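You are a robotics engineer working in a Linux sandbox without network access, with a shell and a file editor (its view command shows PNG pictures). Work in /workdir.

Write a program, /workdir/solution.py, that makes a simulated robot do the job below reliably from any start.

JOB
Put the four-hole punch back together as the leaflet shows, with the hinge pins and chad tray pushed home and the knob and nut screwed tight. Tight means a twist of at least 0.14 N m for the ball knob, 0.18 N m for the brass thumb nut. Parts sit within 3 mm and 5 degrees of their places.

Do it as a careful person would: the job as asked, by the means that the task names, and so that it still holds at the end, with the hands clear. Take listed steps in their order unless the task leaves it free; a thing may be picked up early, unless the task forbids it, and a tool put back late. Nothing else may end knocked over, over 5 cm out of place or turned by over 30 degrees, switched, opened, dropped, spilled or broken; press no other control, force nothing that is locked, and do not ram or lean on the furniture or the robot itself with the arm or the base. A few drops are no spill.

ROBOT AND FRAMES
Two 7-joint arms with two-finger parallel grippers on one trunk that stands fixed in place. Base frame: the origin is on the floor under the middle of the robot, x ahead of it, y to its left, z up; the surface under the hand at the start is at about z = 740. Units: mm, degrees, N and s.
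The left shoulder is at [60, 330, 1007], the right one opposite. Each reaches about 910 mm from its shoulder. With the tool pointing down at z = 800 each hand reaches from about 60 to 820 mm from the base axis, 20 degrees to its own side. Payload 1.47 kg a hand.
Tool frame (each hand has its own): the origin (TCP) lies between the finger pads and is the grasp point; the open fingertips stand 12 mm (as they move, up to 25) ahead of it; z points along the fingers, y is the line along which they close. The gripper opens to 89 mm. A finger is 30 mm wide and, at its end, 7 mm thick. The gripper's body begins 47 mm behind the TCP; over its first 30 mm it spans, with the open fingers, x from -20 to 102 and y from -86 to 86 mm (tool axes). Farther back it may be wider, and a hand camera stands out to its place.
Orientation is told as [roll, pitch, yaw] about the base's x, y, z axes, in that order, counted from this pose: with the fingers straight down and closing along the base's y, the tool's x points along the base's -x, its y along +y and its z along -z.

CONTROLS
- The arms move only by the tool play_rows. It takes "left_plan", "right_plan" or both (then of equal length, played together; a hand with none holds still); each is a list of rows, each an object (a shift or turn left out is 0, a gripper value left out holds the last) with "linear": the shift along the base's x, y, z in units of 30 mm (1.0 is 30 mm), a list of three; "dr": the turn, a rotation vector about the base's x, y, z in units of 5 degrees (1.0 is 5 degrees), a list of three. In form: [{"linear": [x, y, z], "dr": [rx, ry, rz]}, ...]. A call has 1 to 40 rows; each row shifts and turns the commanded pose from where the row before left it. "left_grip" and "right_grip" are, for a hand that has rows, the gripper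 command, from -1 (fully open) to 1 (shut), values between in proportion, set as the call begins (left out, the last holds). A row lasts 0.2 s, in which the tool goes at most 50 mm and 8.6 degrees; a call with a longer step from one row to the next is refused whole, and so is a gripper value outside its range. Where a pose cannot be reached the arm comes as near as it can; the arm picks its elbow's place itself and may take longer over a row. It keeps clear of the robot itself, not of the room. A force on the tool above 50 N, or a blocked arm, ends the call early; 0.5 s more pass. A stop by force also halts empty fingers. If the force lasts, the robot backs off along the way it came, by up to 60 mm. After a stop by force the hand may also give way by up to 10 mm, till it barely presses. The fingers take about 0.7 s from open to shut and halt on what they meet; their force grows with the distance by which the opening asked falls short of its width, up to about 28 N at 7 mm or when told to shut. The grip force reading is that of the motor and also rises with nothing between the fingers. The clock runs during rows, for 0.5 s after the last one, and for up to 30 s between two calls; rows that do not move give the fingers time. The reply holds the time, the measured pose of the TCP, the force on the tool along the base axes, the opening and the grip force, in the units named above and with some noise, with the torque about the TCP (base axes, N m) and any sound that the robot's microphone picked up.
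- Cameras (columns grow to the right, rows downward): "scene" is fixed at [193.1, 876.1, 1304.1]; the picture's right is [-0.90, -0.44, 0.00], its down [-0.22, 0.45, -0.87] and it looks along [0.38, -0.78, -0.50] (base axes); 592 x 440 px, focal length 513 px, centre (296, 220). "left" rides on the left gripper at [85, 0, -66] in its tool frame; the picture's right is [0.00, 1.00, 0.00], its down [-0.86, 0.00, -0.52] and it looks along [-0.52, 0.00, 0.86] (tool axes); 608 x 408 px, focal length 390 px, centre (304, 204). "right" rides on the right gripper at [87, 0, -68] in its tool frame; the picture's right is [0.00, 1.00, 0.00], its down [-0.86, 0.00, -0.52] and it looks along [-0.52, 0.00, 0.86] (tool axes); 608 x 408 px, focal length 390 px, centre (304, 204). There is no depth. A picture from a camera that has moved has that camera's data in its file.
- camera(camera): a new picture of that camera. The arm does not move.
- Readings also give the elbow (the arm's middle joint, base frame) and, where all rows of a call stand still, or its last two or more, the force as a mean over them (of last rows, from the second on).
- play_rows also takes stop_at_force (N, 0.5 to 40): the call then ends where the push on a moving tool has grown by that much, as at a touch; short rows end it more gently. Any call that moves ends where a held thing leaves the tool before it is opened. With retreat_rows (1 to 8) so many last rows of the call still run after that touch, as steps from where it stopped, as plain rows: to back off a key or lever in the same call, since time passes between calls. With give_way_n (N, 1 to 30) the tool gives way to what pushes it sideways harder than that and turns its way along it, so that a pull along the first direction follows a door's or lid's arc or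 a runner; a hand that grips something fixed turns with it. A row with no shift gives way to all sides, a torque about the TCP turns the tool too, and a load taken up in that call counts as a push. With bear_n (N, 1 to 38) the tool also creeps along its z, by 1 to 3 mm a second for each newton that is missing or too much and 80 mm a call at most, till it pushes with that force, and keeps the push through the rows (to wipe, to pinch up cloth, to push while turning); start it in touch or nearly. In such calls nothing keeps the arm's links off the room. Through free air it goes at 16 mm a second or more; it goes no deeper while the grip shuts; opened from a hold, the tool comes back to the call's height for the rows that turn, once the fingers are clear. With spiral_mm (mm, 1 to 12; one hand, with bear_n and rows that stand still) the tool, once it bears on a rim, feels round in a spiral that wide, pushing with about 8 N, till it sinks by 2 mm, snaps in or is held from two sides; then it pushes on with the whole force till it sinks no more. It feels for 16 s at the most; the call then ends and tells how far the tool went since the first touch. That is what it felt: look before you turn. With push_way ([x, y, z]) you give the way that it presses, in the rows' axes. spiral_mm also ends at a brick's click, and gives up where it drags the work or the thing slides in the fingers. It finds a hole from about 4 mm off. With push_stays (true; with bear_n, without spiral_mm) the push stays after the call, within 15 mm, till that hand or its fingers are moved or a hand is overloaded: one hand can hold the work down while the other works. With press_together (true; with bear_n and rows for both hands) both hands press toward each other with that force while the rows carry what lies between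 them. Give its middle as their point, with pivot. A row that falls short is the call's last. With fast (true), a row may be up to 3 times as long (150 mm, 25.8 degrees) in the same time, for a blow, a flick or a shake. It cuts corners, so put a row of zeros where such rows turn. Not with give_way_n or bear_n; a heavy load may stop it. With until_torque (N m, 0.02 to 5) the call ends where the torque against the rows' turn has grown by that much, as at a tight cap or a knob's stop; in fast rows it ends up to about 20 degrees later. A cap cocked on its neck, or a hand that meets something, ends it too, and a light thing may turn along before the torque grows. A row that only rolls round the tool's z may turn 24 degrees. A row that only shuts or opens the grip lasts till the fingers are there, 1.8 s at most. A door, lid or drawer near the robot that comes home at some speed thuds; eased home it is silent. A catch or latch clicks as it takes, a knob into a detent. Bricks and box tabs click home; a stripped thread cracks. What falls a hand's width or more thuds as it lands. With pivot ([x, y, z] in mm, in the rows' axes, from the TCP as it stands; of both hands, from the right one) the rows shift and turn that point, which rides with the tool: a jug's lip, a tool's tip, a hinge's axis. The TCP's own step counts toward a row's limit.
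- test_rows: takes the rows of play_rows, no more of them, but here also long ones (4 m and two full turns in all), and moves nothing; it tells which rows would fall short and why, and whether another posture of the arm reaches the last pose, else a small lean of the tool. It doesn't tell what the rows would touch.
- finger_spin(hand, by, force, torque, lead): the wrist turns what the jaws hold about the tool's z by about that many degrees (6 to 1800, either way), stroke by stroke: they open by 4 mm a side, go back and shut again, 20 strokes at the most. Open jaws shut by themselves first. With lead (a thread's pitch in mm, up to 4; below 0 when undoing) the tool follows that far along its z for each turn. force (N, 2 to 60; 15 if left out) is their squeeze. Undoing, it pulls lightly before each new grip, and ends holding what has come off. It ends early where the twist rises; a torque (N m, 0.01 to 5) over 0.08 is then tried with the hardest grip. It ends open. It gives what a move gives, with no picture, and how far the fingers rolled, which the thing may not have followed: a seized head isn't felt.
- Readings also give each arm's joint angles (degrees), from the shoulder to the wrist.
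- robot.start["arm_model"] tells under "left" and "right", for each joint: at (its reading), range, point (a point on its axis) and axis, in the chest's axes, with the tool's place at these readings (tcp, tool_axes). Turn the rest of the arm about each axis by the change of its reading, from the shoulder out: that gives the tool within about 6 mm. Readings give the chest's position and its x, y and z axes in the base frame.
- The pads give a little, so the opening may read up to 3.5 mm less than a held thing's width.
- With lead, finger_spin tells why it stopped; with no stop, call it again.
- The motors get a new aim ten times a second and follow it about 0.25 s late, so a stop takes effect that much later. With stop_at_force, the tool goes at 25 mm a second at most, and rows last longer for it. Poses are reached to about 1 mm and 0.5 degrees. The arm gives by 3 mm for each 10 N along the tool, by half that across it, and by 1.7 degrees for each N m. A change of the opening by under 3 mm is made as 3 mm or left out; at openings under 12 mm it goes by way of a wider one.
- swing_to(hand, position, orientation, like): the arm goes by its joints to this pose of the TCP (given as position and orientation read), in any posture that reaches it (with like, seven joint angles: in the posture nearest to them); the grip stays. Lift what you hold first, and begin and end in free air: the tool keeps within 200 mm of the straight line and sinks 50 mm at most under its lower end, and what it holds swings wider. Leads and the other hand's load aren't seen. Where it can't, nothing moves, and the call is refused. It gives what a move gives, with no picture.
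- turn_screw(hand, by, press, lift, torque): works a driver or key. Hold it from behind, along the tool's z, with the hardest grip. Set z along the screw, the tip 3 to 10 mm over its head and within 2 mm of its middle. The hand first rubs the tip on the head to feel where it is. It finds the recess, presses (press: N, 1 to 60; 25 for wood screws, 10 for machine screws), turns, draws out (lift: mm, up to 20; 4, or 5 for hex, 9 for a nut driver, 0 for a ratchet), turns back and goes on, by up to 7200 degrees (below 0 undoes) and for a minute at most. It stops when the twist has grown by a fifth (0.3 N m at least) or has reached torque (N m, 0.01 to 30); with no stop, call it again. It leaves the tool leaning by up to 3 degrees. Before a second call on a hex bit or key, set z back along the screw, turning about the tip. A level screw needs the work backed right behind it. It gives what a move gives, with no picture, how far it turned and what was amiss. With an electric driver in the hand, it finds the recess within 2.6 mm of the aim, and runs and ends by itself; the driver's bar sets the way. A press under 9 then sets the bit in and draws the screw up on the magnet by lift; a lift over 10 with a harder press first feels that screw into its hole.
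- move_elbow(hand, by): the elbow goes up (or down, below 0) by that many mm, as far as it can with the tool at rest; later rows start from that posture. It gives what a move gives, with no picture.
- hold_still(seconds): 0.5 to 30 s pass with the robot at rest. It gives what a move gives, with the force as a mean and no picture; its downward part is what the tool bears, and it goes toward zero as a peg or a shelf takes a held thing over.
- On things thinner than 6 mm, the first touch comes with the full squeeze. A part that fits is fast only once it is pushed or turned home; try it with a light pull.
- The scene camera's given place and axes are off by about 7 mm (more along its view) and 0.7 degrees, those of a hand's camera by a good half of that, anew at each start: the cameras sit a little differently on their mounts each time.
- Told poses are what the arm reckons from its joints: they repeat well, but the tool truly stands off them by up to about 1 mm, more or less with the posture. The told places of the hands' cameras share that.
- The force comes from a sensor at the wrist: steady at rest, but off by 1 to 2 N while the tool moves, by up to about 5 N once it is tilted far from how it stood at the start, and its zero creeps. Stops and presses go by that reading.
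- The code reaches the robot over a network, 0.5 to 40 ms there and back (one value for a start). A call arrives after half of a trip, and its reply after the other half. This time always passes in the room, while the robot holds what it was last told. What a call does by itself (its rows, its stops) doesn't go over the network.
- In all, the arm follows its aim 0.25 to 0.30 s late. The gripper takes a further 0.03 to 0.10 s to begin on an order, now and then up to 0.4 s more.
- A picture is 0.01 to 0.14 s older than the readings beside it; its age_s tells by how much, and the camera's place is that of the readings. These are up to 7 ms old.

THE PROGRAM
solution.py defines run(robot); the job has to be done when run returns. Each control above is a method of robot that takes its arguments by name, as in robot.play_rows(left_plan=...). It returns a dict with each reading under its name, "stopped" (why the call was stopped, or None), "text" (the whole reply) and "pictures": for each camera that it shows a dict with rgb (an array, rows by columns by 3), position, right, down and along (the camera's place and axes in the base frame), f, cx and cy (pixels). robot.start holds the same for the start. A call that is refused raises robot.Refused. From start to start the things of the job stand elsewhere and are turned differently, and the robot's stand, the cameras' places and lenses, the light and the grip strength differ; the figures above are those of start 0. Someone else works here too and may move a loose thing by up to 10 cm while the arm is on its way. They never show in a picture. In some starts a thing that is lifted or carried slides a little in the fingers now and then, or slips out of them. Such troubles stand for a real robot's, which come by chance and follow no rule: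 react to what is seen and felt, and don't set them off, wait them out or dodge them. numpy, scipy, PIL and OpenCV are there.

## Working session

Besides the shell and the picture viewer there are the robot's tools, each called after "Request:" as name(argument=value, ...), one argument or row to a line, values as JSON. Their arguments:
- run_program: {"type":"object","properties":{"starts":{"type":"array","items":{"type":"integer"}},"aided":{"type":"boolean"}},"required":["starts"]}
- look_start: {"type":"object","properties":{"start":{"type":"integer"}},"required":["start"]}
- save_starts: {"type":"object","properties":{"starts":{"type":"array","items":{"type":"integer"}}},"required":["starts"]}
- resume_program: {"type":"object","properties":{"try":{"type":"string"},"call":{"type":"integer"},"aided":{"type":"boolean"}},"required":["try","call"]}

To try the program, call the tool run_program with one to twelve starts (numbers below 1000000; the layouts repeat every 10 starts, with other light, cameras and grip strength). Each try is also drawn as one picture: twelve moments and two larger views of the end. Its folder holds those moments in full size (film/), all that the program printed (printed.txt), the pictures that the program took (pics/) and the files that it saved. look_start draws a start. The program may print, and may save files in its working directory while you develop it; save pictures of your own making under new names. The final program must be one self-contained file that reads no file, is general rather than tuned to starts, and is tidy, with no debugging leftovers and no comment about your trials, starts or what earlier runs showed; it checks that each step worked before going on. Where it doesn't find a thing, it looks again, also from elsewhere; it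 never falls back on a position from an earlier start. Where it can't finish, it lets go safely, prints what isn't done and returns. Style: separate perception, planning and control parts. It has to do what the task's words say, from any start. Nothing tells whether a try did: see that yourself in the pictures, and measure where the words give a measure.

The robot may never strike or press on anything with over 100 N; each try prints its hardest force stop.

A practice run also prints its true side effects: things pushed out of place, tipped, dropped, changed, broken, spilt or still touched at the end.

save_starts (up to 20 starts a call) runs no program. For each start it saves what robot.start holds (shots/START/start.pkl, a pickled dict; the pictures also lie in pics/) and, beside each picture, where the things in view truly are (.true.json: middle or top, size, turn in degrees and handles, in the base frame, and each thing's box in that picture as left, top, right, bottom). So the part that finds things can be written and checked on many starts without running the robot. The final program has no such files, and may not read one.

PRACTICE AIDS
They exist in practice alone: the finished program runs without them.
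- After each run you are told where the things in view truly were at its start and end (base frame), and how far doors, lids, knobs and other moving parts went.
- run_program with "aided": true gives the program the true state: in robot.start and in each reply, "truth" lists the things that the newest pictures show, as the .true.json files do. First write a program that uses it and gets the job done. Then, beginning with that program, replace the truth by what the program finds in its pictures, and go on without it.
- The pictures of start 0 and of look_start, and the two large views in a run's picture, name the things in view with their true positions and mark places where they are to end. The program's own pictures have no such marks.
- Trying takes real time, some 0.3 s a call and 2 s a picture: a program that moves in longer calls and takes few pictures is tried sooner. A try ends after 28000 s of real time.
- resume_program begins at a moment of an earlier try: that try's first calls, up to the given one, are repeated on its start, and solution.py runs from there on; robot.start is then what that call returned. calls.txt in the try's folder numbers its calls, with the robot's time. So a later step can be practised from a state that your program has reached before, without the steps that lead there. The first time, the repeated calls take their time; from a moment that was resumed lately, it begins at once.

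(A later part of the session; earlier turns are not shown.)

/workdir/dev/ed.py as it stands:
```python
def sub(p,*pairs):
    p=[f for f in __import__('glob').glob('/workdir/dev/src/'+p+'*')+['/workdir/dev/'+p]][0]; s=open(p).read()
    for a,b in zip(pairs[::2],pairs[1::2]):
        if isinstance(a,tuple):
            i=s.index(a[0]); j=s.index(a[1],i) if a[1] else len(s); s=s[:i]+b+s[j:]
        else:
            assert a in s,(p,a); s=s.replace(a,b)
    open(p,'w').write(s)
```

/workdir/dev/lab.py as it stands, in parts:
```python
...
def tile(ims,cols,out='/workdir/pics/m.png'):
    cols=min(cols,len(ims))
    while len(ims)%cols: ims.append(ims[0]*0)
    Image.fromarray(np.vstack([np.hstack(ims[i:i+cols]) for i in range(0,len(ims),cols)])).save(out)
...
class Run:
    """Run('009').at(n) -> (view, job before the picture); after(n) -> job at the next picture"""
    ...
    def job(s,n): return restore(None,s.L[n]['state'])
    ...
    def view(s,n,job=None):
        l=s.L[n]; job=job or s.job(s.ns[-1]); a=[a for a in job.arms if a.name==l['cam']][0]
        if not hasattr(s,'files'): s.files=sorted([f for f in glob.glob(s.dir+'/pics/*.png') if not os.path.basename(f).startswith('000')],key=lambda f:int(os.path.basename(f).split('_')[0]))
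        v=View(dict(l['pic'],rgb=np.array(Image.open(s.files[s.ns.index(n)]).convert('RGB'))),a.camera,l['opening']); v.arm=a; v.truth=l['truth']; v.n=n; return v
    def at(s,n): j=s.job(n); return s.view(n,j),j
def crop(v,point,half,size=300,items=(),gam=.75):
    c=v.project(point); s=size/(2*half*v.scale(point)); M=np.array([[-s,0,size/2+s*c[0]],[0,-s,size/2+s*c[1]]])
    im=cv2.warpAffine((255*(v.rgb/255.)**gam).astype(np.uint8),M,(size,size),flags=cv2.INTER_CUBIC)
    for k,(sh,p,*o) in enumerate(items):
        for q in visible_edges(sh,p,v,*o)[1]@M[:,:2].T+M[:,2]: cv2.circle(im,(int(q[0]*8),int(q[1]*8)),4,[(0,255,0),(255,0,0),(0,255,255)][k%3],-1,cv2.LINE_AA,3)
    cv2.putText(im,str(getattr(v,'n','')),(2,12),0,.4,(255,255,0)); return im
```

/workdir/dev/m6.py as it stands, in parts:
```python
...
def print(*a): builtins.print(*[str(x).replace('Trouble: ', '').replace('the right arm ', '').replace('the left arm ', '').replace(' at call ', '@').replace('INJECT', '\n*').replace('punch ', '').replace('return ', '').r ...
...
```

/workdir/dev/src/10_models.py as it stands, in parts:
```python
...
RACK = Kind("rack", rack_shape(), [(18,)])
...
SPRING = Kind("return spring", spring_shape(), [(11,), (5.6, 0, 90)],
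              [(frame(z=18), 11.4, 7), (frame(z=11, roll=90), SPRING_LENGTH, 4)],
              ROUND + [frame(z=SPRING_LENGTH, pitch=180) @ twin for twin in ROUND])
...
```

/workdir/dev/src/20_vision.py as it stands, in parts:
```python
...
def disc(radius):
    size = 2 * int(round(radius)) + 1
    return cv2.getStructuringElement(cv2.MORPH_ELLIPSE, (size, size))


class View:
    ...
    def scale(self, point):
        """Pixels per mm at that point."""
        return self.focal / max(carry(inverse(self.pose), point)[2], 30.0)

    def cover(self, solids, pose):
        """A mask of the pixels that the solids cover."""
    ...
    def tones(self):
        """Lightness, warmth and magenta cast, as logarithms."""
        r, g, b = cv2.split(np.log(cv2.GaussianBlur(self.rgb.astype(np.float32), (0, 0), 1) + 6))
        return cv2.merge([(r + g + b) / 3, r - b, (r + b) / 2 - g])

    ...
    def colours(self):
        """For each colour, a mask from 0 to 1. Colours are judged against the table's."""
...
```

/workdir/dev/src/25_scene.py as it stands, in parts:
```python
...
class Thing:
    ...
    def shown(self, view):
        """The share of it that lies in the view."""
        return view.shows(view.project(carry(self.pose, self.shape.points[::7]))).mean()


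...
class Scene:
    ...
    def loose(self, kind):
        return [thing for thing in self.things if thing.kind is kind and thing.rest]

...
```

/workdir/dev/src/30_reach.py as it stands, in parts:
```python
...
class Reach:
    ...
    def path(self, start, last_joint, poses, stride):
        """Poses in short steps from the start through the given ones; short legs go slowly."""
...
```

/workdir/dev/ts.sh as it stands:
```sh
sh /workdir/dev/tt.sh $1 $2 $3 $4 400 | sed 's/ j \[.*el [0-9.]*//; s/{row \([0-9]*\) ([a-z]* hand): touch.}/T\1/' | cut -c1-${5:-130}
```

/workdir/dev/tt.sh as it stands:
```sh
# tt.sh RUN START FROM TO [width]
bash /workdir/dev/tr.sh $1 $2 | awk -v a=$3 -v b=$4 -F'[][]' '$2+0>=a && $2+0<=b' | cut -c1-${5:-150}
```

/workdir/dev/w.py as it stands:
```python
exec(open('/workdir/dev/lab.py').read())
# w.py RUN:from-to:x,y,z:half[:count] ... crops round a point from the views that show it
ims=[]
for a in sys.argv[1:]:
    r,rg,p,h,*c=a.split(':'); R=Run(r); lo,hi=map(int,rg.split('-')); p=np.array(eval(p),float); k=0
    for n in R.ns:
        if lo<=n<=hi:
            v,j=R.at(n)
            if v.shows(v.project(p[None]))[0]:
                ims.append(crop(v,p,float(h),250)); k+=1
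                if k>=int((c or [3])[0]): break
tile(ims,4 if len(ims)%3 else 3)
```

Request:
run_program(
  starts=[131,132,134,135,137,138],
  aided=true,
)

```text
start 131: the program ran to its end; ended at 3579 s after 2170 calls; force stops 0; side effects: none; picture: runs/037_start131/film.png
truly, at the start (base frame, mm): punch bed middle [542.0, -76.0, 801.0], turned -91.0 degrees; punch head middle [431.0, -129.0, 761.0], turned -34.0 degrees; return spring middle [680.0, 228.0, 759.0], turned -112.0 degrees; punch pin middle [462.0, 428.0, 772.0], turned -75.0 degrees; punch head middle [353.0, -167.0, 761.0], turned 165.0 degrees; return spring middle [514.0, 313.0, 759.0], turned -92.0 degrees; punch pin middle [445.0, 1.0, 772.0], turned -131.0 degrees; punch head middle [473.0, -478.0, 761.0], turned 144.0 degrees; return spring middle [743.0, 349.0, 759.0], turned -5.0 degrees; punch pin middle [372.0, 43.0, 772.0], turned 168.0 degrees; punch head middle [564.0, -353.0, 761.0], turned -83.0 degrees; return spring middle [685.0, 294.0, 759.0], turned -140.0 degrees; punch pin middle [527.0, 167.0, 772.0], turned -122.0 degrees; punch lever plate middle [362.0, 228.0, 760.0], turned -89.0 degrees; hinge pin middle [333.0, -29.0, 756.0], turned -19.0 degrees; hinge pin middle [296.0, -99.0, 756.0], turned 12.0 degrees
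truly, at the end (base frame, mm): punch bed middle [542.0, -76.0, 801.0], turned -91.0 degrees; punch head middle [552.0, -116.0, 787.0], turned -90.0 degrees; punch pin middle [537.0, -36.0, 803.0], turned -76.0 degrees; punch head middle [555.0, 44.0, 787.0], turned -91.0 degrees; punch pin middle [467.0, -154.0, 754.0], turned -177.0 degrees; punch head middle [554.0, -36.0, 787.0], turned -91.0 degrees; return spring middle [537.0, -36.0, 806.0], turned -77.0 degrees; return spring middle [589.0, 284.0, 785.0], turned -149.0 degrees; punch lever plate middle [362.0, 228.0, 760.0], turned -89.0 degrees; hinge pin middle [307.0, -15.0, 756.0], turned 73.0 degrees; hinge pin middle [296.0, -100.0, 756.0], turned 7.0 degrees; paper stop middle [327.0, -107.0, 755.0], turned 151.0 degrees; chad tray middle [300.0, -353.0, 759.0], turned 86.0 degrees; ball knob middle [288.0, -168.0, 768.0], turned -44.0 degrees; brass thumb nut middle [266.0, 32.0, 756.0], turned 133.0 degrees; desk speaker middle [631.0, 555.0, 812.0], turned -95.0 degrees

* head 1 14/44. @81 
* head 2 12/19. @140 
* head 3 18/25. @206 stopped in row 6 (left hand): held thing l @236 
* head 4 11/19. @290 
* spring 1 4/50. @363 
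* spring 2 6/39. @417 
* spring 3 10/32. @488 HUNCH@720 spring does not lie as it did. @730 swing_to was refused: it found no way ther @863 HUNCH@1050 spring does not lie as it did. @1058 HUNCH@1239 spring does not lie as it did. @1247 HUNCH@1418 spring does not lie as it did. @1426 HUNCH@1588 spring does not lie as it did. @1596 HUNCH@1759 spring does not lie as it did. @1767 HUNCH@1929 spring does not lie as it did. LOST spring 4 same step failed again and again 
* pin 1 15/20. @1957 stopped in row 9 (right hand): held thing  @1990 
* pin 2 16/33. @2048 
* pin 3 11/11. @2102 stopped in row 3 (right hand): held thing  @2130

start 132: the program ran to its end; ended at 1742 s after 986 calls; force stops 0; side effects: none; picture: runs/037_start132/film.png
truly, at the start (base frame, mm): punch bed middle [529.0, 160.0, 798.0], turned -83.0 degrees; punch head middle [586.0, -202.0, 758.0], turned 126.0 degrees; return spring middle [622.0, 672.0, 756.0], turned 100.0 degrees; punch pin middle [428.0, 574.0, 769.0], turned 115.0 degrees; punch head middle [654.0, -163.0, 758.0], turned -7.0 degrees; return spring middle [597.0, 624.0, 756.0], turned -116.0 degrees; punch pin middle [444.0, 659.0, 769.0], turned -29.0 degrees; punch head middle [575.0, -84.0, 758.0], turned -163.0 degrees; return spring middle [439.0, 536.0, 756.0], turned 177.0 degrees; punch pin middle [655.0, 426.0, 769.0], turned -9.0 degrees; punch head middle [512.0, -245.0, 758.0], turned 124.0 degrees; return spring middle [459.0, 479.0, 756.0], turned 64.0 degrees; punch pin middle [308.0, 624.0, 769.0], turned -174.0 degrees; punch lever plate middle [316.0, 404.0, 757.0], turned -74.0 degrees; hinge pin middle [334.0, 130.0, 753.0], turned 8.0 degrees; hinge pin middle [426.0, 109.0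, 753.0], turned -28.0 degrees
truly, at the end (base frame, mm): punch bed middle [529.0, 160.0, 798.0], turned -83.0 degrees; punch head middle [554.0, 42.0, 784.0], turned -84.0 degrees; return spring middle [519.0, 198.0, 803.0], turned 19.0 degrees; punch pin middle [510.0, 279.0, 800.0], turned -162.0 degrees; punch head middle [526.0, 281.0, 784.0], turned -84.0 degrees; return spring middle [538.0, 40.0, 803.0], turned -169.0 degrees; punch pin middle [537.0, 40.0, 800.0], turned -97.0 degrees; punch head middle [545.0, 121.0, 784.0], turned -82.0 degrees; return spring middle [510.0, 279.0, 803.0], turned -37.0 degrees; punch pin middle [519.0, 198.0, 800.0], turned -112.0 degrees; punch head middle [535.0, 201.0, 784.0], turned -82.0 degrees; return spring middle [528.0, 119.0, 803.0], turned -4.0 degrees; punch pin middle [528.0, 119.0, 800.0], turned 118.0 degrees; punch lever plate middle [316.0, 404.0, 757.0], turned -74.0 degrees; hinge pin middle [334.0, 130.0, 753.0], turned 8.0 degrees; hinge pin middle [489.0, 26.0, 753.0], turned 102.0 degrees

* head 1 9/74. @82 
* head 2 18/36. @135 
* head 3 13/22. @194 
* head 4 9/19. @297 
* spring 1 45/50. @403 
* spring 2 28/32. @464 fell short of its aim. @492 
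* spring 3 29/41. @543 
* spring 4 2/13. @614 stopped in row 10 (left hand): held thing  @674 
* pin 1 42/68. @751 
* pin 2 17/33. @804 
* pin 3 1/16. @856 
* pin 4 14/17. @904 stopped in row 6 (left hand): held thing l @947

start 134: the program ran to its end; ended at 2125 s after 1117 calls; force stops 0; side effects: big punch hinge0 on the floor; picture: runs/037_start134/film.png
truly, at the start (base frame, mm): punch bed middle [615.0, 48.0, 799.0], turned -91.0 degrees; punch head middle [738.0, -260.0, 759.0], turned 42.0 degrees; return spring middle [686.0, 339.0, 757.0], turned -3.0 degrees; punch pin middle [723.0, 350.0, 770.0], turned 26.0 degrees; punch head middle [566.0, -358.0, 759.0], turned -127.0 degrees; return spring middle [645.0, 456.0, 757.0], turned -88.0 degrees; punch pin middle [818.0, 264.0, 770.0], turned 136.0 degrees; punch head middle [688.0, -342.0, 759.0], turned -152.0 degrees; return spring middle [528.0, 68.0, 757.0], turned -27.0 degrees; punch pin middle [615.0, 485.0, 770.0], turned -171.0 degrees; punch head middle [514.0, -142.0, 759.0], turned -31.0 degrees; return spring middle [694.0, 423.0, 757.0], turned 43.0 degrees; punch pin middle [532.0, -35.0, 770.0], turned 92.0 degrees; punch lever plate middle [440.0, 311.0, 758.0], turned -89.0 degrees; hinge pin middle [449.0, -23.0, 754.0], turned -22.0 degrees; hinge pin middle [386.0, 78.0, 754.0], turned -30.0 degrees
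truly, at the end (base frame, mm): punch bed middle [615.0, 48.0, 799.0], turned -91.0 degrees; punch head middle [626.0, 88.0, 785.0], turned -89.0 degrees; punch pin middle [609.0, 87.0, 801.0], turned 78.0 degrees; punch head middle [626.0, 8.0, 785.0], turned -90.0 degrees; return spring middle [609.0, 87.0, 804.0], turned -124.0 degrees; punch pin middle [610.0, 167.0, 801.0], turned -149.0 degrees; punch head middle [625.0, -72.0, 785.0], turned -90.0 degrees; punch pin middle [609.0, 8.0, 801.0], turned 144.0 degrees; punch head middle [627.0, 168.0, 785.0], turned -89.0 degrees; return spring middle [611.0, 167.0, 804.0], turned -72.0 degrees; punch pin middle [608.0, -72.0, 801.0], turned 85.0 degrees; punch lever plate middle [440.0, 311.0, 758.0], turned -89.0 degrees; hinge pin middle [386.0, 78.0, 754.0], turned -30.0 degrees; paper stop middle [331.0, 154.0, 753.0], turned -72.0 degrees; chad tray middle [402.0, -293.0, 757.0], turned -101.0 degrees; ball knob middle [447.0, 53.0, 766.0], turned -168.0 degrees

* head 1 39/39. @82 
* head 2 49/64. @152 
* head 3 10/23. @206 
* head 4 1/15. @277 fingers missed head. @338 
* spring 1 21/45. @474 
* spring 2 11/33. @551 
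* spring 3 6/14. @626 
* spring 4 11/19. @713 
* pin 1 3/35. @787 pin has slipped from fingers. @874 
* pin 3 6/30. @972 
* pin 4 4/52. @1048

start 135: the program ran to its end; ended at 2105 s after 1219 calls; force stops 0; side effects: none; picture: runs/037_start135/film.png
truly, at the start (base frame, mm): punch bed middle [520.0, 134.0, 784.0], turned -91.0 degrees; punch head middle [599.0, -111.0, 744.0], turned 97.0 degrees; return spring middle [641.0, 484.0, 742.0], turned -10.0 degrees; punch pin middle [449.0, 578.0, 755.0], turned -62.0 degrees; punch head middle [487.0, -105.0, 744.0], turned 9.0 degrees; return spring middle [662.0, 399.0, 742.0], turned 122.0 degrees; punch pin middle [441.0, 452.0, 755.0], turned -54.0 degrees; punch head middle [593.0, -281.0, 744.0], turned 13.0 degrees; return spring middle [483.0, 596.0, 742.0], turned -59.0 degrees; punch pin middle [504.0, 638.0, 755.0], turned -5.0 degrees; punch head middle [607.0, -186.0, 744.0], turned -36.0 degrees; return spring middle [228.0, 267.0, 742.0], turned -37.0 degrees; punch pin middle [599.0, 504.0, 755.0], turned -160.0 degrees; punch lever plate middle [345.0, 407.0, 743.0], turned -85.0 degrees; hinge pin middle [329.0, 79.0, 739.0], turned -20.0 degrees; hinge pin middle [273.0, 118.0, 739.0], turned 11.0 degrees
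truly, at the end (base frame, mm): punch bed middle [520.0, 134.0, 784.0], turned -91.0 degrees; punch head middle [531.0, 174.0, 770.0], turned -90.0 degrees; return spring middle [513.0, 14.0, 789.0], turned -71.0 degrees; punch pin middle [514.0, 94.0, 786.0], turned -122.0 degrees; punch head middle [530.0, 94.0, 770.0], turned -90.0 degrees; return spring middle [516.0, 255.0, 789.0], turned -175.0 degrees; punch pin middle [515.0, 174.0, 786.0], turned -87.0 degrees; punch head middle [532.0, 255.0, 770.0], turned -91.0 degrees; return spring middle [514.0, 94.0, 789.0], turned -153.0 degrees; punch pin middle [516.0, 255.0, 786.0], turned -107.0 degrees; punch head middle [529.0, 14.0, 770.0], turned -90.0 degrees; return spring middle [515.0, 175.0, 789.0], turned -36.0 degrees; punch pin middle [513.0, 14.0, 786.0], turned 151.0 degrees; punch lever plate middle [345.0, 407.0, 743.0], turned -85.0 degrees; hinge pin middle [329.0, 79.0, 739.0], turned -20.0 degrees; hinge pin middle [273.0, 118.0, 739.0], turned 11.0 degrees

* head 1 33/64. @82 stopped in row 1 (right hand): held thing  @108 
* head 2 21/54. @165 
* head 3 7/33. @218 
* head 4 6/8. @288 
* spring 1 57/77. @362 
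* spring 2 33/35. @415 
* spring 3 7/26. @474 
* spring 4 10/15. @524 spring does not lie as it did. @538 stopped in row 22 (right hand): held thing @559 spring 4 is not in its seat. @601 fingers missed spring. @658 fingers missed spring. @708 HUNCH@946 
* pin 1 4/39. @1020 
* pin 2 8/35. @1073 
* pin 3 19/25. @1125 
* pin 4 43/43. @1182

start 137: the program ran to its end; ended at 4241 s after 2469 calls; force stops 0; side effects: none; picture: runs/037_start137/film.png
truly, at the start (base frame, mm): punch bed middle [551.0, -154.0, 798.0], turned -91.0 degrees; punch head middle [260.0, -312.0, 758.0], turned -176.0 degrees; return spring middle [619.0, 276.0, 756.0], turned -102.0 degrees; punch pin middle [520.0, 202.0, 769.0], turned 61.0 degrees; punch head middle [535.0, -599.0, 758.0], turned -29.0 degrees; return spring middle [720.0, 73.0, 756.0], turned -48.0 degrees; punch pin middle [431.0, -115.0, 769.0], turned -128.0 degrees; punch head middle [572.0, -412.0, 758.0], turned -92.0 degrees; return spring middle [639.0, 77.0, 756.0], turned 162.0 degrees; punch pin middle [463.0, -48.0, 769.0], turned -109.0 degrees; punch head middle [455.0, -482.0, 758.0], turned 69.0 degrees; return spring middle [700.0, 214.0, 756.0], turned 79.0 degrees; punch pin middle [537.0, 342.0, 769.0], turned 58.0 degrees; punch lever plate middle [350.0, 102.0, 757.0], turned -91.0 degrees; hinge pin middle [355.0, -196.0, 753.0], turned -15.0 degrees; hinge pin middle [277.0, -145.0, 753.0], turned 6.0 degrees
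truly, at the end (base frame, mm): punch bed middle [551.0, -154.0, 798.0], turned -91.0 degrees; punch head middle [561.0, -195.0, 784.0], turned -91.0 degrees; return spring middle [544.0, -194.0, 803.0], turned -165.0 degrees; punch pin middle [545.0, -194.0, 800.0], turned 30.0 degrees; punch head middle [564.0, -34.0, 784.0], turned -91.0 degrees; return spring middle [581.0, 76.0, 782.0], turned -80.0 degrees; punch pin middle [418.0, -109.0, 751.0], turned -117.0 degrees; punch head middle [563.0, -114.0, 784.0], turned -91.0 degrees; return spring middle [546.0, -114.0, 803.0], turned -61.0 degrees; punch pin middle [543.0, -273.0, 800.0], turned -140.0 degrees; punch head middle [559.0, -274.0, 784.0], turned -93.0 degrees; return spring middle [543.0, -273.0, 803.0], turned 1.0 degrees; punch pin middle [546.0, -114.0, 800.0], turned 76.0 degrees; punch lever plate middle [350.0, 102.0, 757.0], turned -91.0 degrees; hinge pin middle [352.0, -191.0, 753.0], turned -29.0 degrees; hinge pin middle [277.0, -145.0, 753.0], turned 6.0 degrees

* head 1 37/68. @82 
* head 2 1/27. @135 
* head 3 20/37. @184 
* head 4 2/27. @235 
* spring 1 12/67. @327 
* spring 2 34/61. @405 
* spring 3 8/16. @479 HUNCH@744 spring does not lie as it did. @752 HUNCH@925 spring does not lie as it did. @934 HUNCH@1137 spring does not lie as it did. @1145 HUNCH@1314 spring does not lie as it did. @1323 HUNCH@1490 spring does not lie as it did. @1498 HUNCH@1657 spring does not lie as it did. @1666 HUNCH@1821 spring does not lie as it did. @1829 HUNCH@1988 spring does not lie as it did. LOST spring 4 same step failed again and again 
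* pin 1 2/22. @2017 
* pin 2 9/33. @2072 
* pin 3 23/24. @2126 HUNCH@2370 spring does not lie as it did. @2378

start 138: the program ran to its end; ended at 3188 s after 1732 calls; force stops 0; side effects: none; picture: runs/037_start138/film.png
truly, at the start (base frame, mm): punch bed middle [603.0, 36.0, 800.0], turned -87.0 degrees; punch head middle [606.0, -294.0, 761.0], turned 57.0 degrees; return spring middle [382.0, 449.0, 759.0], turned -177.0 degrees; punch pin middle [608.0, 521.0, 772.0], turned -24.0 degrees; punch head middle [729.0, -274.0, 761.0], turned 116.0 degrees; return spring middle [563.0, 289.0, 759.0], turned 114.0 degrees; punch pin middle [685.0, 272.0, 753.0], turned -170.0 degrees; punch head middle [486.0, -261.0, 761.0], turned 63.0 degrees; return spring middle [693.0, 358.0, 759.0], turned 102.0 degrees; punch pin middle [609.0, 446.0, 772.0], turned -51.0 degrees; punch head middle [515.0, -373.0, 761.0], turned -71.0 degrees; return spring middle [548.0, 356.0, 759.0], turned -126.0 degrees; punch pin middle [535.0, 520.0, 772.0], turned -20.0 degrees; punch lever plate middle [397.0, 261.0, 759.0], turned -109.0 degrees; hinge pin middle [401.0, 23.0, 756.0], turned 32.0 degrees; hinge pin middle [469.0, -164.0, 756.0], turned 40.0 degrees
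truly, at the end (base frame, mm): punch bed middle [603.0, 36.0, 800.0], turned -87.0 degrees; punch head middle [615.0, -4.0, 787.0], turned -86.0 degrees; return spring middle [599.0, -5.0, 806.0], turned 140.0 degrees; punch pin middle [479.0, -89.0, 753.0], turned -129.0 degrees; punch head middle [619.0, -83.0, 787.0], turned -86.0 degrees; return spring middle [602.0, -85.0, 806.0], turned 89.0 degrees; punch pin middle [595.0, 75.0, 803.0], turned 124.0 degrees; punch head middle [612.0, 77.0, 787.0], turned -87.0 degrees; return spring middle [592.0, 156.0, 806.0], turned -36.0 degrees; punch pin middle [603.0, -84.0, 803.0], turned -93.0 degrees; punch head middle [608.0, 157.0, 787.0], turned -87.0 degrees; return spring middle [595.0, 76.0, 806.0], turned -77.0 degrees; punch pin middle [599.0, -5.0, 803.0], turned -49.0 degrees; punch lever plate middle [397.0, 261.0, 760.0], turned -109.0 degrees; hinge pin middle [401.0, 23.0, 756.0], turned 32.0 degrees; hinge pin middle [469.0, -164.0, 756.0], turned 40.0 degrees

* head 1 40/44. @82 
* head 2 20/67. @142 
* head 3 1/37. @196 
* head 4 15/38. @250 
* spring 1 23/45. @304 
* spring 2 3/31. @389 
* spring 3 2/24. @468 
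* spring 4 2/26. @690 
* pin 1 29/38. @785 
* pin 2 15/33. @871 
* pin 3 1/26. @923 no hand can bring pin there. @978 no hand can bring pin there. @1017 HUNCH@1291 no hand can bring pin there. @1291 no hand can bring pin there. @1309 HUNCH@1509 no hand can bring pin there. @1509 no hand can bring pin there. @1527 HUNCH@1689 fingers missed pin. @1704 no hand can bring pin there. LOST pin 4 same step failed again and again
```

```bash
cd /workdir/dev; f() { sh ts.sh 037 $1 $2 $3 130 | grep -v ' [rl] [0-9]* ' | grep -v 'held\|refit\|insert\|shortfall\|update\|TROUBLE\|NOT F' | head -$4; }; f 131 488 560 5; f 137 479 560 5; echo; f 135 524 730 30; echo; f 138 923 1020 12;  grep update ../runs/037_start134/trace.txt | tr ' ' '\n' | grep 'pin(4[34]\|\[' | tr '\n' ' ' | cut -c1-600; grep -n heard ../runs/037_start134/trace.txt | sed 's/.*\(\[[0-9]*\]\) [0-9.]* play_r\(.\{3\}\).*} \(\[[^]]*\]\).*{\(.*\)/\1 \3 \4/' | cut -c1-90 | head -20; python w.py 037_start131:488-720:589,284,785:45:4 037_start137:479-740:581,76,782:45:4 037_start138:923-1000:479,-89,753:55:4
```

```text
[488] INJECT return spring 3
[488] ===== recover 488
[498] look_for return spring False [(0.06,[506.0,101.0,753.0],1,0),(0.04,[589.0,284.0,784.0],0,0)]
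[510] look_for return spring False [(-0.12,[654.0,71.0,753.0],1,0),(-0.14,[649.0,4.0,753.0],1,0)]
[521] look_for return spring False [(-0.14,[635.0,-166.0,753.0],1,0),(-0.17,[657.0,115.0,753.0],1,0)]
[479] INJECT return spring 3
[479] ===== recover 479
[506] look_for return spring False [(-0.13,[639.0,-11.0,750.0],1,0),(-0.16,[375.0,-99.0,750.0],1,0)]
[515] look_for return spring False [(-0.04,[581.0,75.0,781.0],0,0),(-0.16,[625.0,-273.0,750.0],1,0)]
[515] ===== return spring 3

[524] INJECT return spring 4
[524] ===== recover 524
[534] ===== return spring 4
[534] stopover 10s 0
[534] pick return spring [388.99 -53.03 736.48] right 16.7 [ -0. 50. -11.59] [ -0. -40. -45.] [-1.93 0. 34.81]
[538] confirms return spring [ 0. -1.18 1.38 -6.4 0. 0. ] 0.28 False
[538] ===== recover 538
[548] ===== return spring 4
[548] stopover 11s 1
[548] pick return spring [389.2 -54.04 736.48] right 17.3 [ -0. 0. -91.76] [-0. 0. -0.] [ 0. -11. 20.92]
[552] confirms return spring [ 0. 1.06 -1.5 0.74 0. 0. ] 0.45 True
[559] ===== recover 559
[569] ===== return spring 4
[569] stopover 8s None
[573] pick return spring [ 469.51 -106.83 736.48] right 14.1 [ 0. 60. -103.29] [ 0. -30. -0.72] [-4.5 0. 36.61]
[577] confirms return spring [ 0. 0.15 0.13 -2.84 0. 0. ] 0.59 True
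[601] ===== recover 601
[620] look_for return spring False [(-0.1,[384.0,462.0,736.0],1,0),(-0.15,[397.0,166.0,736.0],1,0)]
[629] look_for return spring False [(0.05,[520.0,254.0,789.0],1,19),(0.05,[520.0,254.0,788.0],1,19)]
[638] look_for return spring False [(-0.08,[609.0,288.0,736.0],1,0),(-0.1,[327.0,-47.0,736.0],1,0)]
[647] look_for return spring True [(0.23,[520.0,253.0,791.0],1,20),(0.23,[520.0,253.0,791.0],1,17)]
[647] ===== return spring 4
[647] stopover 44s 0
[647] pick return spring [519.52 252.99 790.91] right 13.5 [ 8.6 -20.52 -5.81] [ 0. 50. 0.] [-13.79 0. 32.59]
[653] confirms return spring [ 0.16 0.95 -0.49 4.09 0.01 0.03] 0.66 True
[658] ===== recover 658
[677] look_for return spring False [(-0.16,[620.0,50.0,736.0],1,0),(-0.17,[399.0,164.0,736.0],1,0)]
[686] look_for return spring False [(-0.11,[596.0,293.0,736.0],1,0),(-0.15,[626.0,-59.0,736.0],1,0)]
[695] look_for return spring True [(0.19,[515.0,251.0,798.0],0,25),(0.18,[516.0,251.0,797.0],0,27)]
[695] ===== return spring 4

[923] INJECT punch pin 3
[923] ===== recover 923
[934] look_for punch pin False [(0.06,[477.0,-90.0,753.0],1,0),(-0.09,[377.0,-248.0,773.0],0,0)]
[943] look_for punch pin False [(0.06,[476.0,-90.0,755.0],1,24),(0.06,[476.0,-90.0,755.0],1,23)]
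[952] ===== punch pin 3
[958] pick punch pin [685.08 271.38 752.74] left 14.8 [ 0. 43.7 99.98] [ 0. -40. 17.49] [16.64 0. 54.01]
[962] confirms punch pin [ 0.09 0.1 0.81 3.59 0.01 -0.4 ] 0.39 True
[978] ===== punch pin 4
[978] drag 8s [479.36 -89.97 752.74] None
[978] ===== recover 978
[990] look_for punch pin False [(0.04,[477.0,-90.0,753.0],1,0),(0.04,[659.0,124.0,779.0],1,0)]
[999] look_for punch pin False [(0.06,[479.0,-90.0,753.0],1,3),(0.05,[477.0,-90.0,753.0],1,4)]
[62] pin(448,-23)0/0.46 [99] [162] pin(449,-23)0/0.49 [216] [228] [239] [287] [298] [309] [351] [383] [395] [484] [496] [507] [561] [572] [584] [643] [655] [675] [724] [733] [745] [797] [818] [829] [884] [905] [934] [982] [994] [1005] [1059] [1079] [1090] 
146:[205] 359.8 play_r l 3  [499.8, 65.2, 841.9] [-0.1, -0.1, 5.5] F [0.4, 0.0, 0.0] M [0.
[872] [763.8, 293.0, 1010.6] 'heard': 'thud'}
```

View /workdir/pics/m.png

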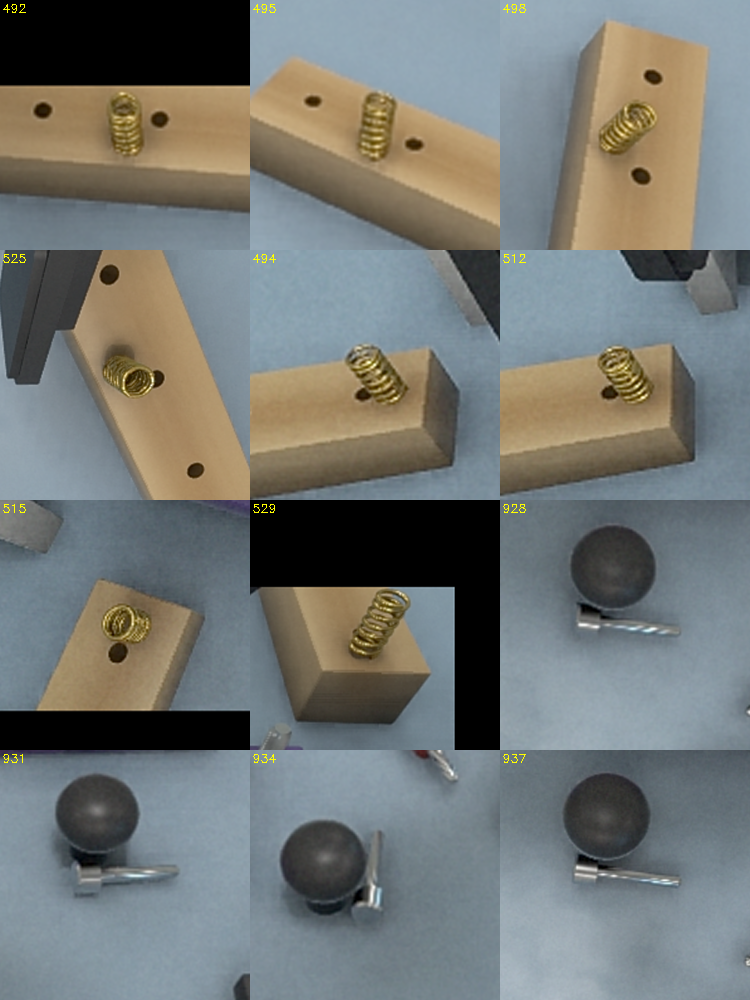

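```bash
cd /workdir/dev; sh ts.sh 037 135 584 596 110; sh ts.sh 037 135 654 658 110;  sh ts.sh 037 135 695 708 130 | grep -v 'update\|look_for' | tail -9;  sh ts.sh 037 135 708 960 150 | grep 'look_for.*51.\.0,25\|hunch\|pick' | head; sh ts.sh 037 132 486 492 130; sh ts.sh 037 131 858 863 150; sed -n '/^SPRING = /,/^DECKS/p' src/10_models.py
```

```text
[584] 978.5 r 40 [492.8,254.4,833.9] [0.1,-30.2,-0.9] F [-0.7,0.6,0.1] w 12.0 28.2 
[585] 979.4 r 2 [492.7,254.1,833.6] [0.0,-30.2,-0.9] F [-0.5,0.5,-0.2] w 12.0 27.5 
[586] held [-5.89 -0.34 1.46] [ 0.01 -18.36 -0.01] 0.6
[588] 981.6 r 7 [497.3,254.0,827.7] [-0.1,-11.7,-0.7] F [-0.2,0.1,-0.4] w 12.0 27.9 
[589] held [-0.01 0.24 -0.03] [ 0. -0.01 -0. ] 0.54
[589] refit [ 0.57 0.52 -1.05 0. 0. -0.05] 0.66
[589] insert [498.05 254.98 813.67] [ 0.02 -11.62 -0.69]
[590] 982.7 r 2 [497.9,254.4,821.5] [-0.1,-11.7,-0.7] F [-0.3,0.2,-0.4] w 12.0 28.1 
[591] 985.1 r 15 {6} [498.6,255.0,815.9] [0.2,-12.0,-0.8] F [-0.2,0.1,0.7] w 12.0 28.0 T9
[592] 986.1 r 1 {g: 0.55} [498.0,254.2,816.0] [-0.2,-11.6,-0.8] F [-0.3,0.2,-0.3] w 19.9 0.0 
[593] 987.6 r 5 [498.1,254.2,855.9] [-0.2,-11.6,-0.8] F [-0.4,0.2,-0.4] w 19.9 0.0 
[594] shortfall return spring 4 [4. 0.35]
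[594] NOT FITTED return spring 4
[596] 989.5 r 6 [469.6,242.8,902.6] [0.0,-9.8,14.9] F [-0.2,0.5,-0.2] w 19.9 0.1 
[655] 1115.4 r 9 [503.7,253.0,842.5] [7.3,-21.3,-9.3] F [-0.9,0.4,-0.2] w 27.5 0.1 
[656] 1117.1 r 6 {5} [503.8,253.1,812.4] [7.3,-21.3,-9.3] F [-0.6,0.2,-0.5] w 27.5 0.1 
[657] 1118.2 r 1 {g: 1.0} [503.7,254.0,814.4] [7.2,-21.1,-9.2] F [-1.6,0.3,2.4] w 0.0 22.3 
[658] 1119.2 r 1 {g: 0.39} [504.2,253.0,812.5] [7.2,-21.1,-9.2] F [-0.9,0.4,-0.7] w 26.9 0.1 
[658] TROUBLE
[658] ===== recover 658
[700] 1191.8 l 1 {g: 0.39} [556.3,264.3,891.2] [0.3,-0.1,14.4] F [-0.4,-0.4,-0.1] w 27.5 0.1 
[702] 1194.1 l 8 [579.7,206.4,874.8] [17.6,18.1,-11.0] F [-0.4,-0.5,0.4] w 27.5 0.0 
[703] confirms return spring [-2.29 6.92 2.36 0. 0. 0. ] 0.58 True
[705] 1196.3 l 8 [529.0,239.8,849.1] [17.6,18.1,-11.0] F [-0.2,-0.7,0.6] w 27.5 0.0 
[706] 1198.0 l 6 {5} [529.3,240.2,819.5] [17.5,18.1,-11.0] F [-0.5,-0.7,0.7] w 27.5 0.1 
[707] 1199.2 l 1 {g: 1.0} [529.4,240.2,819.5] [17.5,18.1,-11.0] F [-0.4,-0.6,0.7] w 0.0 22.7 
[708] 1200.1 l 1 {g: 0.39} [529.4,240.2,819.5] [17.5,18.1,-11.0] F [-0.4,-0.6,0.6] w 26.9 0.0 
[708] TROUBLE
[708] ===== recover 708
[744] look_for return spring False [(0.18,[515.0,251.0,797.0],0,28),(0.11,[520.0,253.0,789.0],1,12)]
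[946] hunch return spring [519.78 253.73 788.27] 0.3915778237287836
[946] pick return spring [519.78 253.73 788.27] left 26.2 [ 1.87 -4.02 166.51] [ 0. -20. 45.] [-3.41 0. 27.17]
[486] 857.8 l 1 {g: 0.39} [580.8,112.5,860.8] [0.1,0.2,-8.0] F [0.1,0.1,-0.3] w 27.6 0.1 
[488] 864.4 l 27 [501.4,500.8,836.5] [0.8,-0.1,30.5] F [0.2,0.5,-0.2] w 27.6 0.1 
[489] confirms return spring [ 0.52 -1.03 0. 0. 0. 0. ] 0.71 True
[491] 866.2 l 5 [458.9,479.9,809.8] [-0.4,0.0,29.7] F [0.1,0.1,0.0] w 27.6 0.0 
[492] 867.4 l 6 {5} [458.7,478.3,800.5] [0.2,-0.3,30.2] F [0.1,0.3,0.0] w 27.6 0.0 {'left hand out of reach,approached as far as t
[492] TROUBLE
[492] ===== recover 492
[860] 1429.6 r 6 [686.9,-388.3,977.6] [0.0,4.8,75.1] F [0.1,0.9,-0.3] w 88.9 0.0 
[861] update 2s bed(542,-75)0/0.61 stan(727,-77)0/0.64 pin(526,166)0/0.59 rack(598,249)0/0.80 pin(462,428)0/0.68 plat(362,227)0/0.66 pin(445,0)0/0.54 
[861] look_for return spring False [(-0.03,[523.0,-252.0,753.0],1,0),(-0.27,[518.0,-251.0,759.0],0,0)]
[862] TEST ht hand would fall short: row 32 (row 32: joint 1,7 at its end (1 is at the shoulder); short by 5.0 mm and 6.0 degrees; another posture of 
[863] 1434.6 r 10 [629.0,-404.0,1050.2] [0.0,4.8,75.0] F [0.3,0.9,-0.3] w 88.9 0.1 
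[863] TROUBLE
[863] ===== recover 863
SPRING = Kind("return spring", spring_shape(), [(11,), (5.6, 0, 90)],
              [(frame(z=18), 11.4, 7), (frame(z=11, roll=90), SPRING_LENGTH, 4)],
              ROUND + [frame(z=SPRING_LENGTH, pitch=180) @ twin for twin in ROUND])
PIN = Kind("punch pin", pin_shape(), [(47.5,), (8, 0, 83.7)],
           [(frame(z=43), 13.8, 7), (frame(z=22), 5.6, 3), (frame(z=24, roll=90), 47.9, 3)], ROUND)
HINGE_PIN = Kind("hinge pin", hinge_pin_shape(), [(8,), (14, 0, -90)],
                 [(frame(-13), 15.8, 5.5), (frame(2, yaw=90), 44, 4)],
                 [frame(roll=roll) for roll in range(0, 360, 45)])
KNOB = Kind("ball knob", knob_shape(), [(26,), (14.5, 180), (18, 0, 75)],
            [(frame(z=26.3), 36.3, 10)], ROUND)
STOP = Kind("paper stop", stop_shape(), [(8,), (13, 90), (19, 0, 90)],
            [(frame(z=9, yaw=90), 35.6, 5), (frame(z=10), 23.6, 5)], ROUND[::12])
NUT = Kind("thumb nut", nut_shape(), [(10,), (7, 180), (14, 0, 90)],
           [(frame(z=9.5), 24.6, 6), (frame(z=6.5), 24.6, 6)], ROUND)
LARGE_KINDS = (BED, STAND, TRAY, LEVER, RACK)
SMALL_KINDS = (KNOB, HEAD, STOP, NUT, HINGE_PIN, SPRING, PIN)


class Seat:
    """A part's place, on the bed or on the part in another seat, and how deep it goes in."""

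    def __init__(self, name, kind, place, depth, way=(0, 0, -1), base=None):
        self.name, self.kind, self.place, self.depth = name, kind, place, depth
        self.way, self.base = np.array(way, float), base
        self.thread = THREAD if kind in (KNOB, NUT) else 0.0


def leaflet():
    """The seats, in the order in which the leaflet fills them."""
    spring_foot = HEAD_HEIGHT - COUNTERBORE
    heads = [Seat(f"{HEAD.name} {number}", HEAD, frame(0, y, BED_TOP), 17)
             for number, y in enumerate(DIES, 1)]
    seats = heads + [Seat(f"{kind.name} {number}", kind, frame(z=z), depth, base=head.name)
                     for kind, z, depth in (
                         (SPRING, spring_foot, COUNTERBORE),
                         (PIN, spring_foot + SPRING_LENGTH - PIN_SHANK, PIN_SHANK))
                     for number, head in enumerate(heads, 1)]
    seats.append(Seat(LEVER.name, LEVER, frame(HINGE_X, 0, HINGE_Z - LEVER_BORE), 25))
    seats += [Seat(f"{name} hinge pin", HINGE_PIN,
                   frame(HINGE_X, side * POST_OUTSIDE, HINGE_Z + 0.5, yaw=-90 * side), 24,
                   (0, -side, 0))
              for name, side in (("right", -1), ("left", 1))]
    return seats + [Seat(KNOB.name, KNOB, frame(KNOB_X, 0, LEVER_THICK), 17, base=LEVER.name),
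                    Seat(STOP.name, STOP, frame(STUD_X, STUD_Y, BED_TOP), STUD_TOP - BED_TOP),
                    Seat(NUT.name, NUT, frame(STUD_X, STUD_Y, BED_TOP + 14), 14),
                    Seat(TRAY.name, TRAY, frame(BED_FRONT, 0, SLOT_FLOOR), 63, (1, 0, 0))]


# The things on which a dropped part may come to lie, and how high.
DECKS = {BED: BED_TOP, LEVER: 4.4, TRAY: 2.0, RACK: RACK_TOP}
```

```bash
cd /workdir/dev; cat > t52.py <<'E'
exec(open("lab.py").read())
def feats(self):
    r, g, b = cv2.split(cv2.GaussianBlur(self.rgb.astype(np.float32), (0, 0), 0.7))
    yellow = np.clip(((r + g) / 2 - b) / (r + g + b + 30) * 900, 0, 75)
    light=np.log(r+g+b+30)
    tex=cv2.morphologyEx(light,cv2.MORPH_CLOSE,disc(4))-cv2.morphologyEx(light,cv2.MORPH_OPEN,disc(4))
    green=np.clip(-(self.tones[...,2]-self.camera.table_tones[2]+0.08)*700,0,75)
    C=lambda x:cv2.morphologyEx(x,cv2.MORPH_CLOSE,disc(7))
    return C(yellow),C(np.minimum(yellow,np.clip((tex-.05)*300,0,75))),C(np.minimum(yellow,green))
rows=[[],[],[],[]]
for r,n,p in (('037_start131',492,(589,284,785)),('037_start137',512,(581,76,782)),('037_start137',529,(581,76,782)),('036_start130',535,(547,134,771)),('036_start130',570,(547,134,771)),('037_start135',577,(469.5,-106.8,736.5)),('037_start135',594,(516,255,790)),('037_start131',525,(589,284,785))):
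    v,j=Run(r).at(n); p=np.array(p,float); F=feats(v); rows[0].append(crop(v,p,30,130)); print(round(v.scale(p),1),end=' ')
    for k,f in enumerate(F): v.rgb=np.uint8(np.dstack([f]*3)*3.4); rows[k+1].append(crop(v,p,30,130))
tile(sum(rows,[]),8)
E
python t52.py
```

```text
1.2 1.2 2.0 1.8 1.6 1.5 2.4 2.2 
```

View /workdir/pics/m.png

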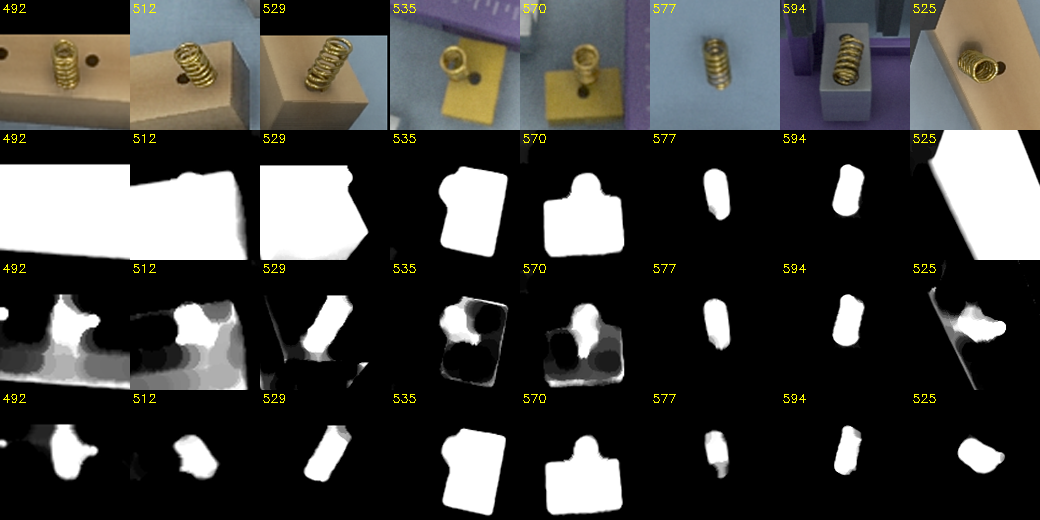

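```bash
cd /workdir/dev; cat > /tmp/e.py <<'E'
from ed import sub
sub('20',
'''        """Yellowness with the gaps between a spring's coils closed."""''','''        """Yellowness, other than that of wood, with the gaps between a spring's coils closed."""''',
'''        return cv2.morphologyEx(yellow, cv2.MORPH_CLOSE, disc(7))[..., None]
''','''        wood = (yellow > 40) & (self.tones[..., 2] > self.camera.table_tones[2] - 0.12)
        yellow *= 1 - cv2.dilate(cv2.erode(np.uint8(wood), disc(5)), disc(6))
        return cv2.morphologyEx(yellow, cv2.MORPH_CLOSE, disc(7))[..., None]
''')
E
PYTHONPATH=. python /tmp/e.py; cat > t53.py <<'E'
exec(open("lab.py").read())
# rack tones per start, and coils images
ims=[]
for d in sorted(glob.glob('/workdir/runs/03[4-7]_*')):
    R=Run(os.path.basename(d)); j=R.job(R.ns[19]); rack=j.scene.loose(RACK)[0]; out=[]
    V=sorted([R.view(n,j) for n in R.ns[:18]],key=lambda v:-rack.shown(v)*v.scale(rack.centre))[:2]
    for v in V:
        m=cv2.erode(v.cover(rack.shape.solids,rack.pose),disc(3))&v.clear; x=(v.tones[...,2]-v.camera.table_tones[2]); out.append(np.percentile(x[m>0],[5,50]))
        s=sum(v.cover(t.shape.solids,t.pose) for t in j.scene.loose(SPRING)); s=(s>0)&(v.colours['yellow']>.7); out.append(np.percentile(x[s],[50,85]) if s.any() else 0)
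    print(d[-3:],*out)
    v=V[0]; v.rgb=np.uint8(np.dstack([v.coils]*3)*3.4); ims.append(crop(v,rack.centre,110,130))
tile(ims,11)
E
python t53.py
```

```text
112 [-0.06 -0.05] [-0.14 -0.07] [-0.07 -0.05] [-0.15 -0.06]
114 [-0.07 -0.06] [-0.18 -0.1 ] [-0.07 -0.05] [-0.19 -0.1 ]
117 [-0.07 -0.05] [-0.18 -0.09] [-0.07 -0.06] [-0.19 -0.09]
121 [-0.08 -0.06] [-0.18 -0.09] [-0.08 -0.06] [-0.17 -0.08]
122 [-0.07 -0.05] [-0.15 -0.07] [-0.07 -0.05] [-0.15 -0.08]
123 [-0.07 -0.05] [-0.16 -0.09] [-0.07 -0.05] [-0.16 -0.08]
120 [-0.07 -0.06] [-0.17 -0.08] [-0.08 -0.06] [-0.18 -0.07]
125 [-0.07 -0.06] [-0.21 -0.1 ] [-0.08 -0.06] [-0.14 -0.06]
126 [-0.07 -0.05] [-0.17 -0.09] [-0.07 -0.05] [-0.19 -0.09]
127 [-0.08 -0.06] [-0.19 -0.1 ] [-0.08 -0.07] [-0.2 -0.1]
128 [-0.07 -0.05] [-0.14 -0.08] [-0.06 -0.05] [-0.22 -0.12]
129 [-0.07 -0.06] [-0.2 -0.1] [-0.07 -0.06] [-0.14 -0.08]
130 [-0.07 -0.05] [-0.14 -0.06] [-0.07 -0.05] [-0.16 -0.06]
133 [-0.07 -0.05] [-0.15 -0.08] [-0.07 -0.05] [-0.16 -0.08]
136 [-0.07 -0.06] [-0.19 -0.09] [-0.08 -0.06] [-0.18 -0.1 ]
139 [-0.08 -0.06] [-0.18 -0.09] [-0.07 -0.05] [-0.19 -0.09]
131 [-0.07 -0.05] [-0.18 -0.1 ] [-0.07 -0.06] [-0.17 -0.08]
132 [-0.07 -0.05] [-0.16 -0.09] [-0.07 -0.05] [-0.17 -0.09]
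134 [-0.07 -0.05] [-0.2 -0.1] [-0.06 -0.05] [-0.2 -0.1]
135 [-0.06 -0.05] [-0.19 -0.09] [-0.07 -0.06] [-0.14 -0.07]
137 [-0.06 -0.05] [-0.19 -0.09] [-0.07 -0.05] [-0.2  -0.08]
138 [-0.07 -0.05] [-0.13 -0.07] [-0.06 -0.05] [-0.18 -0.11]
```

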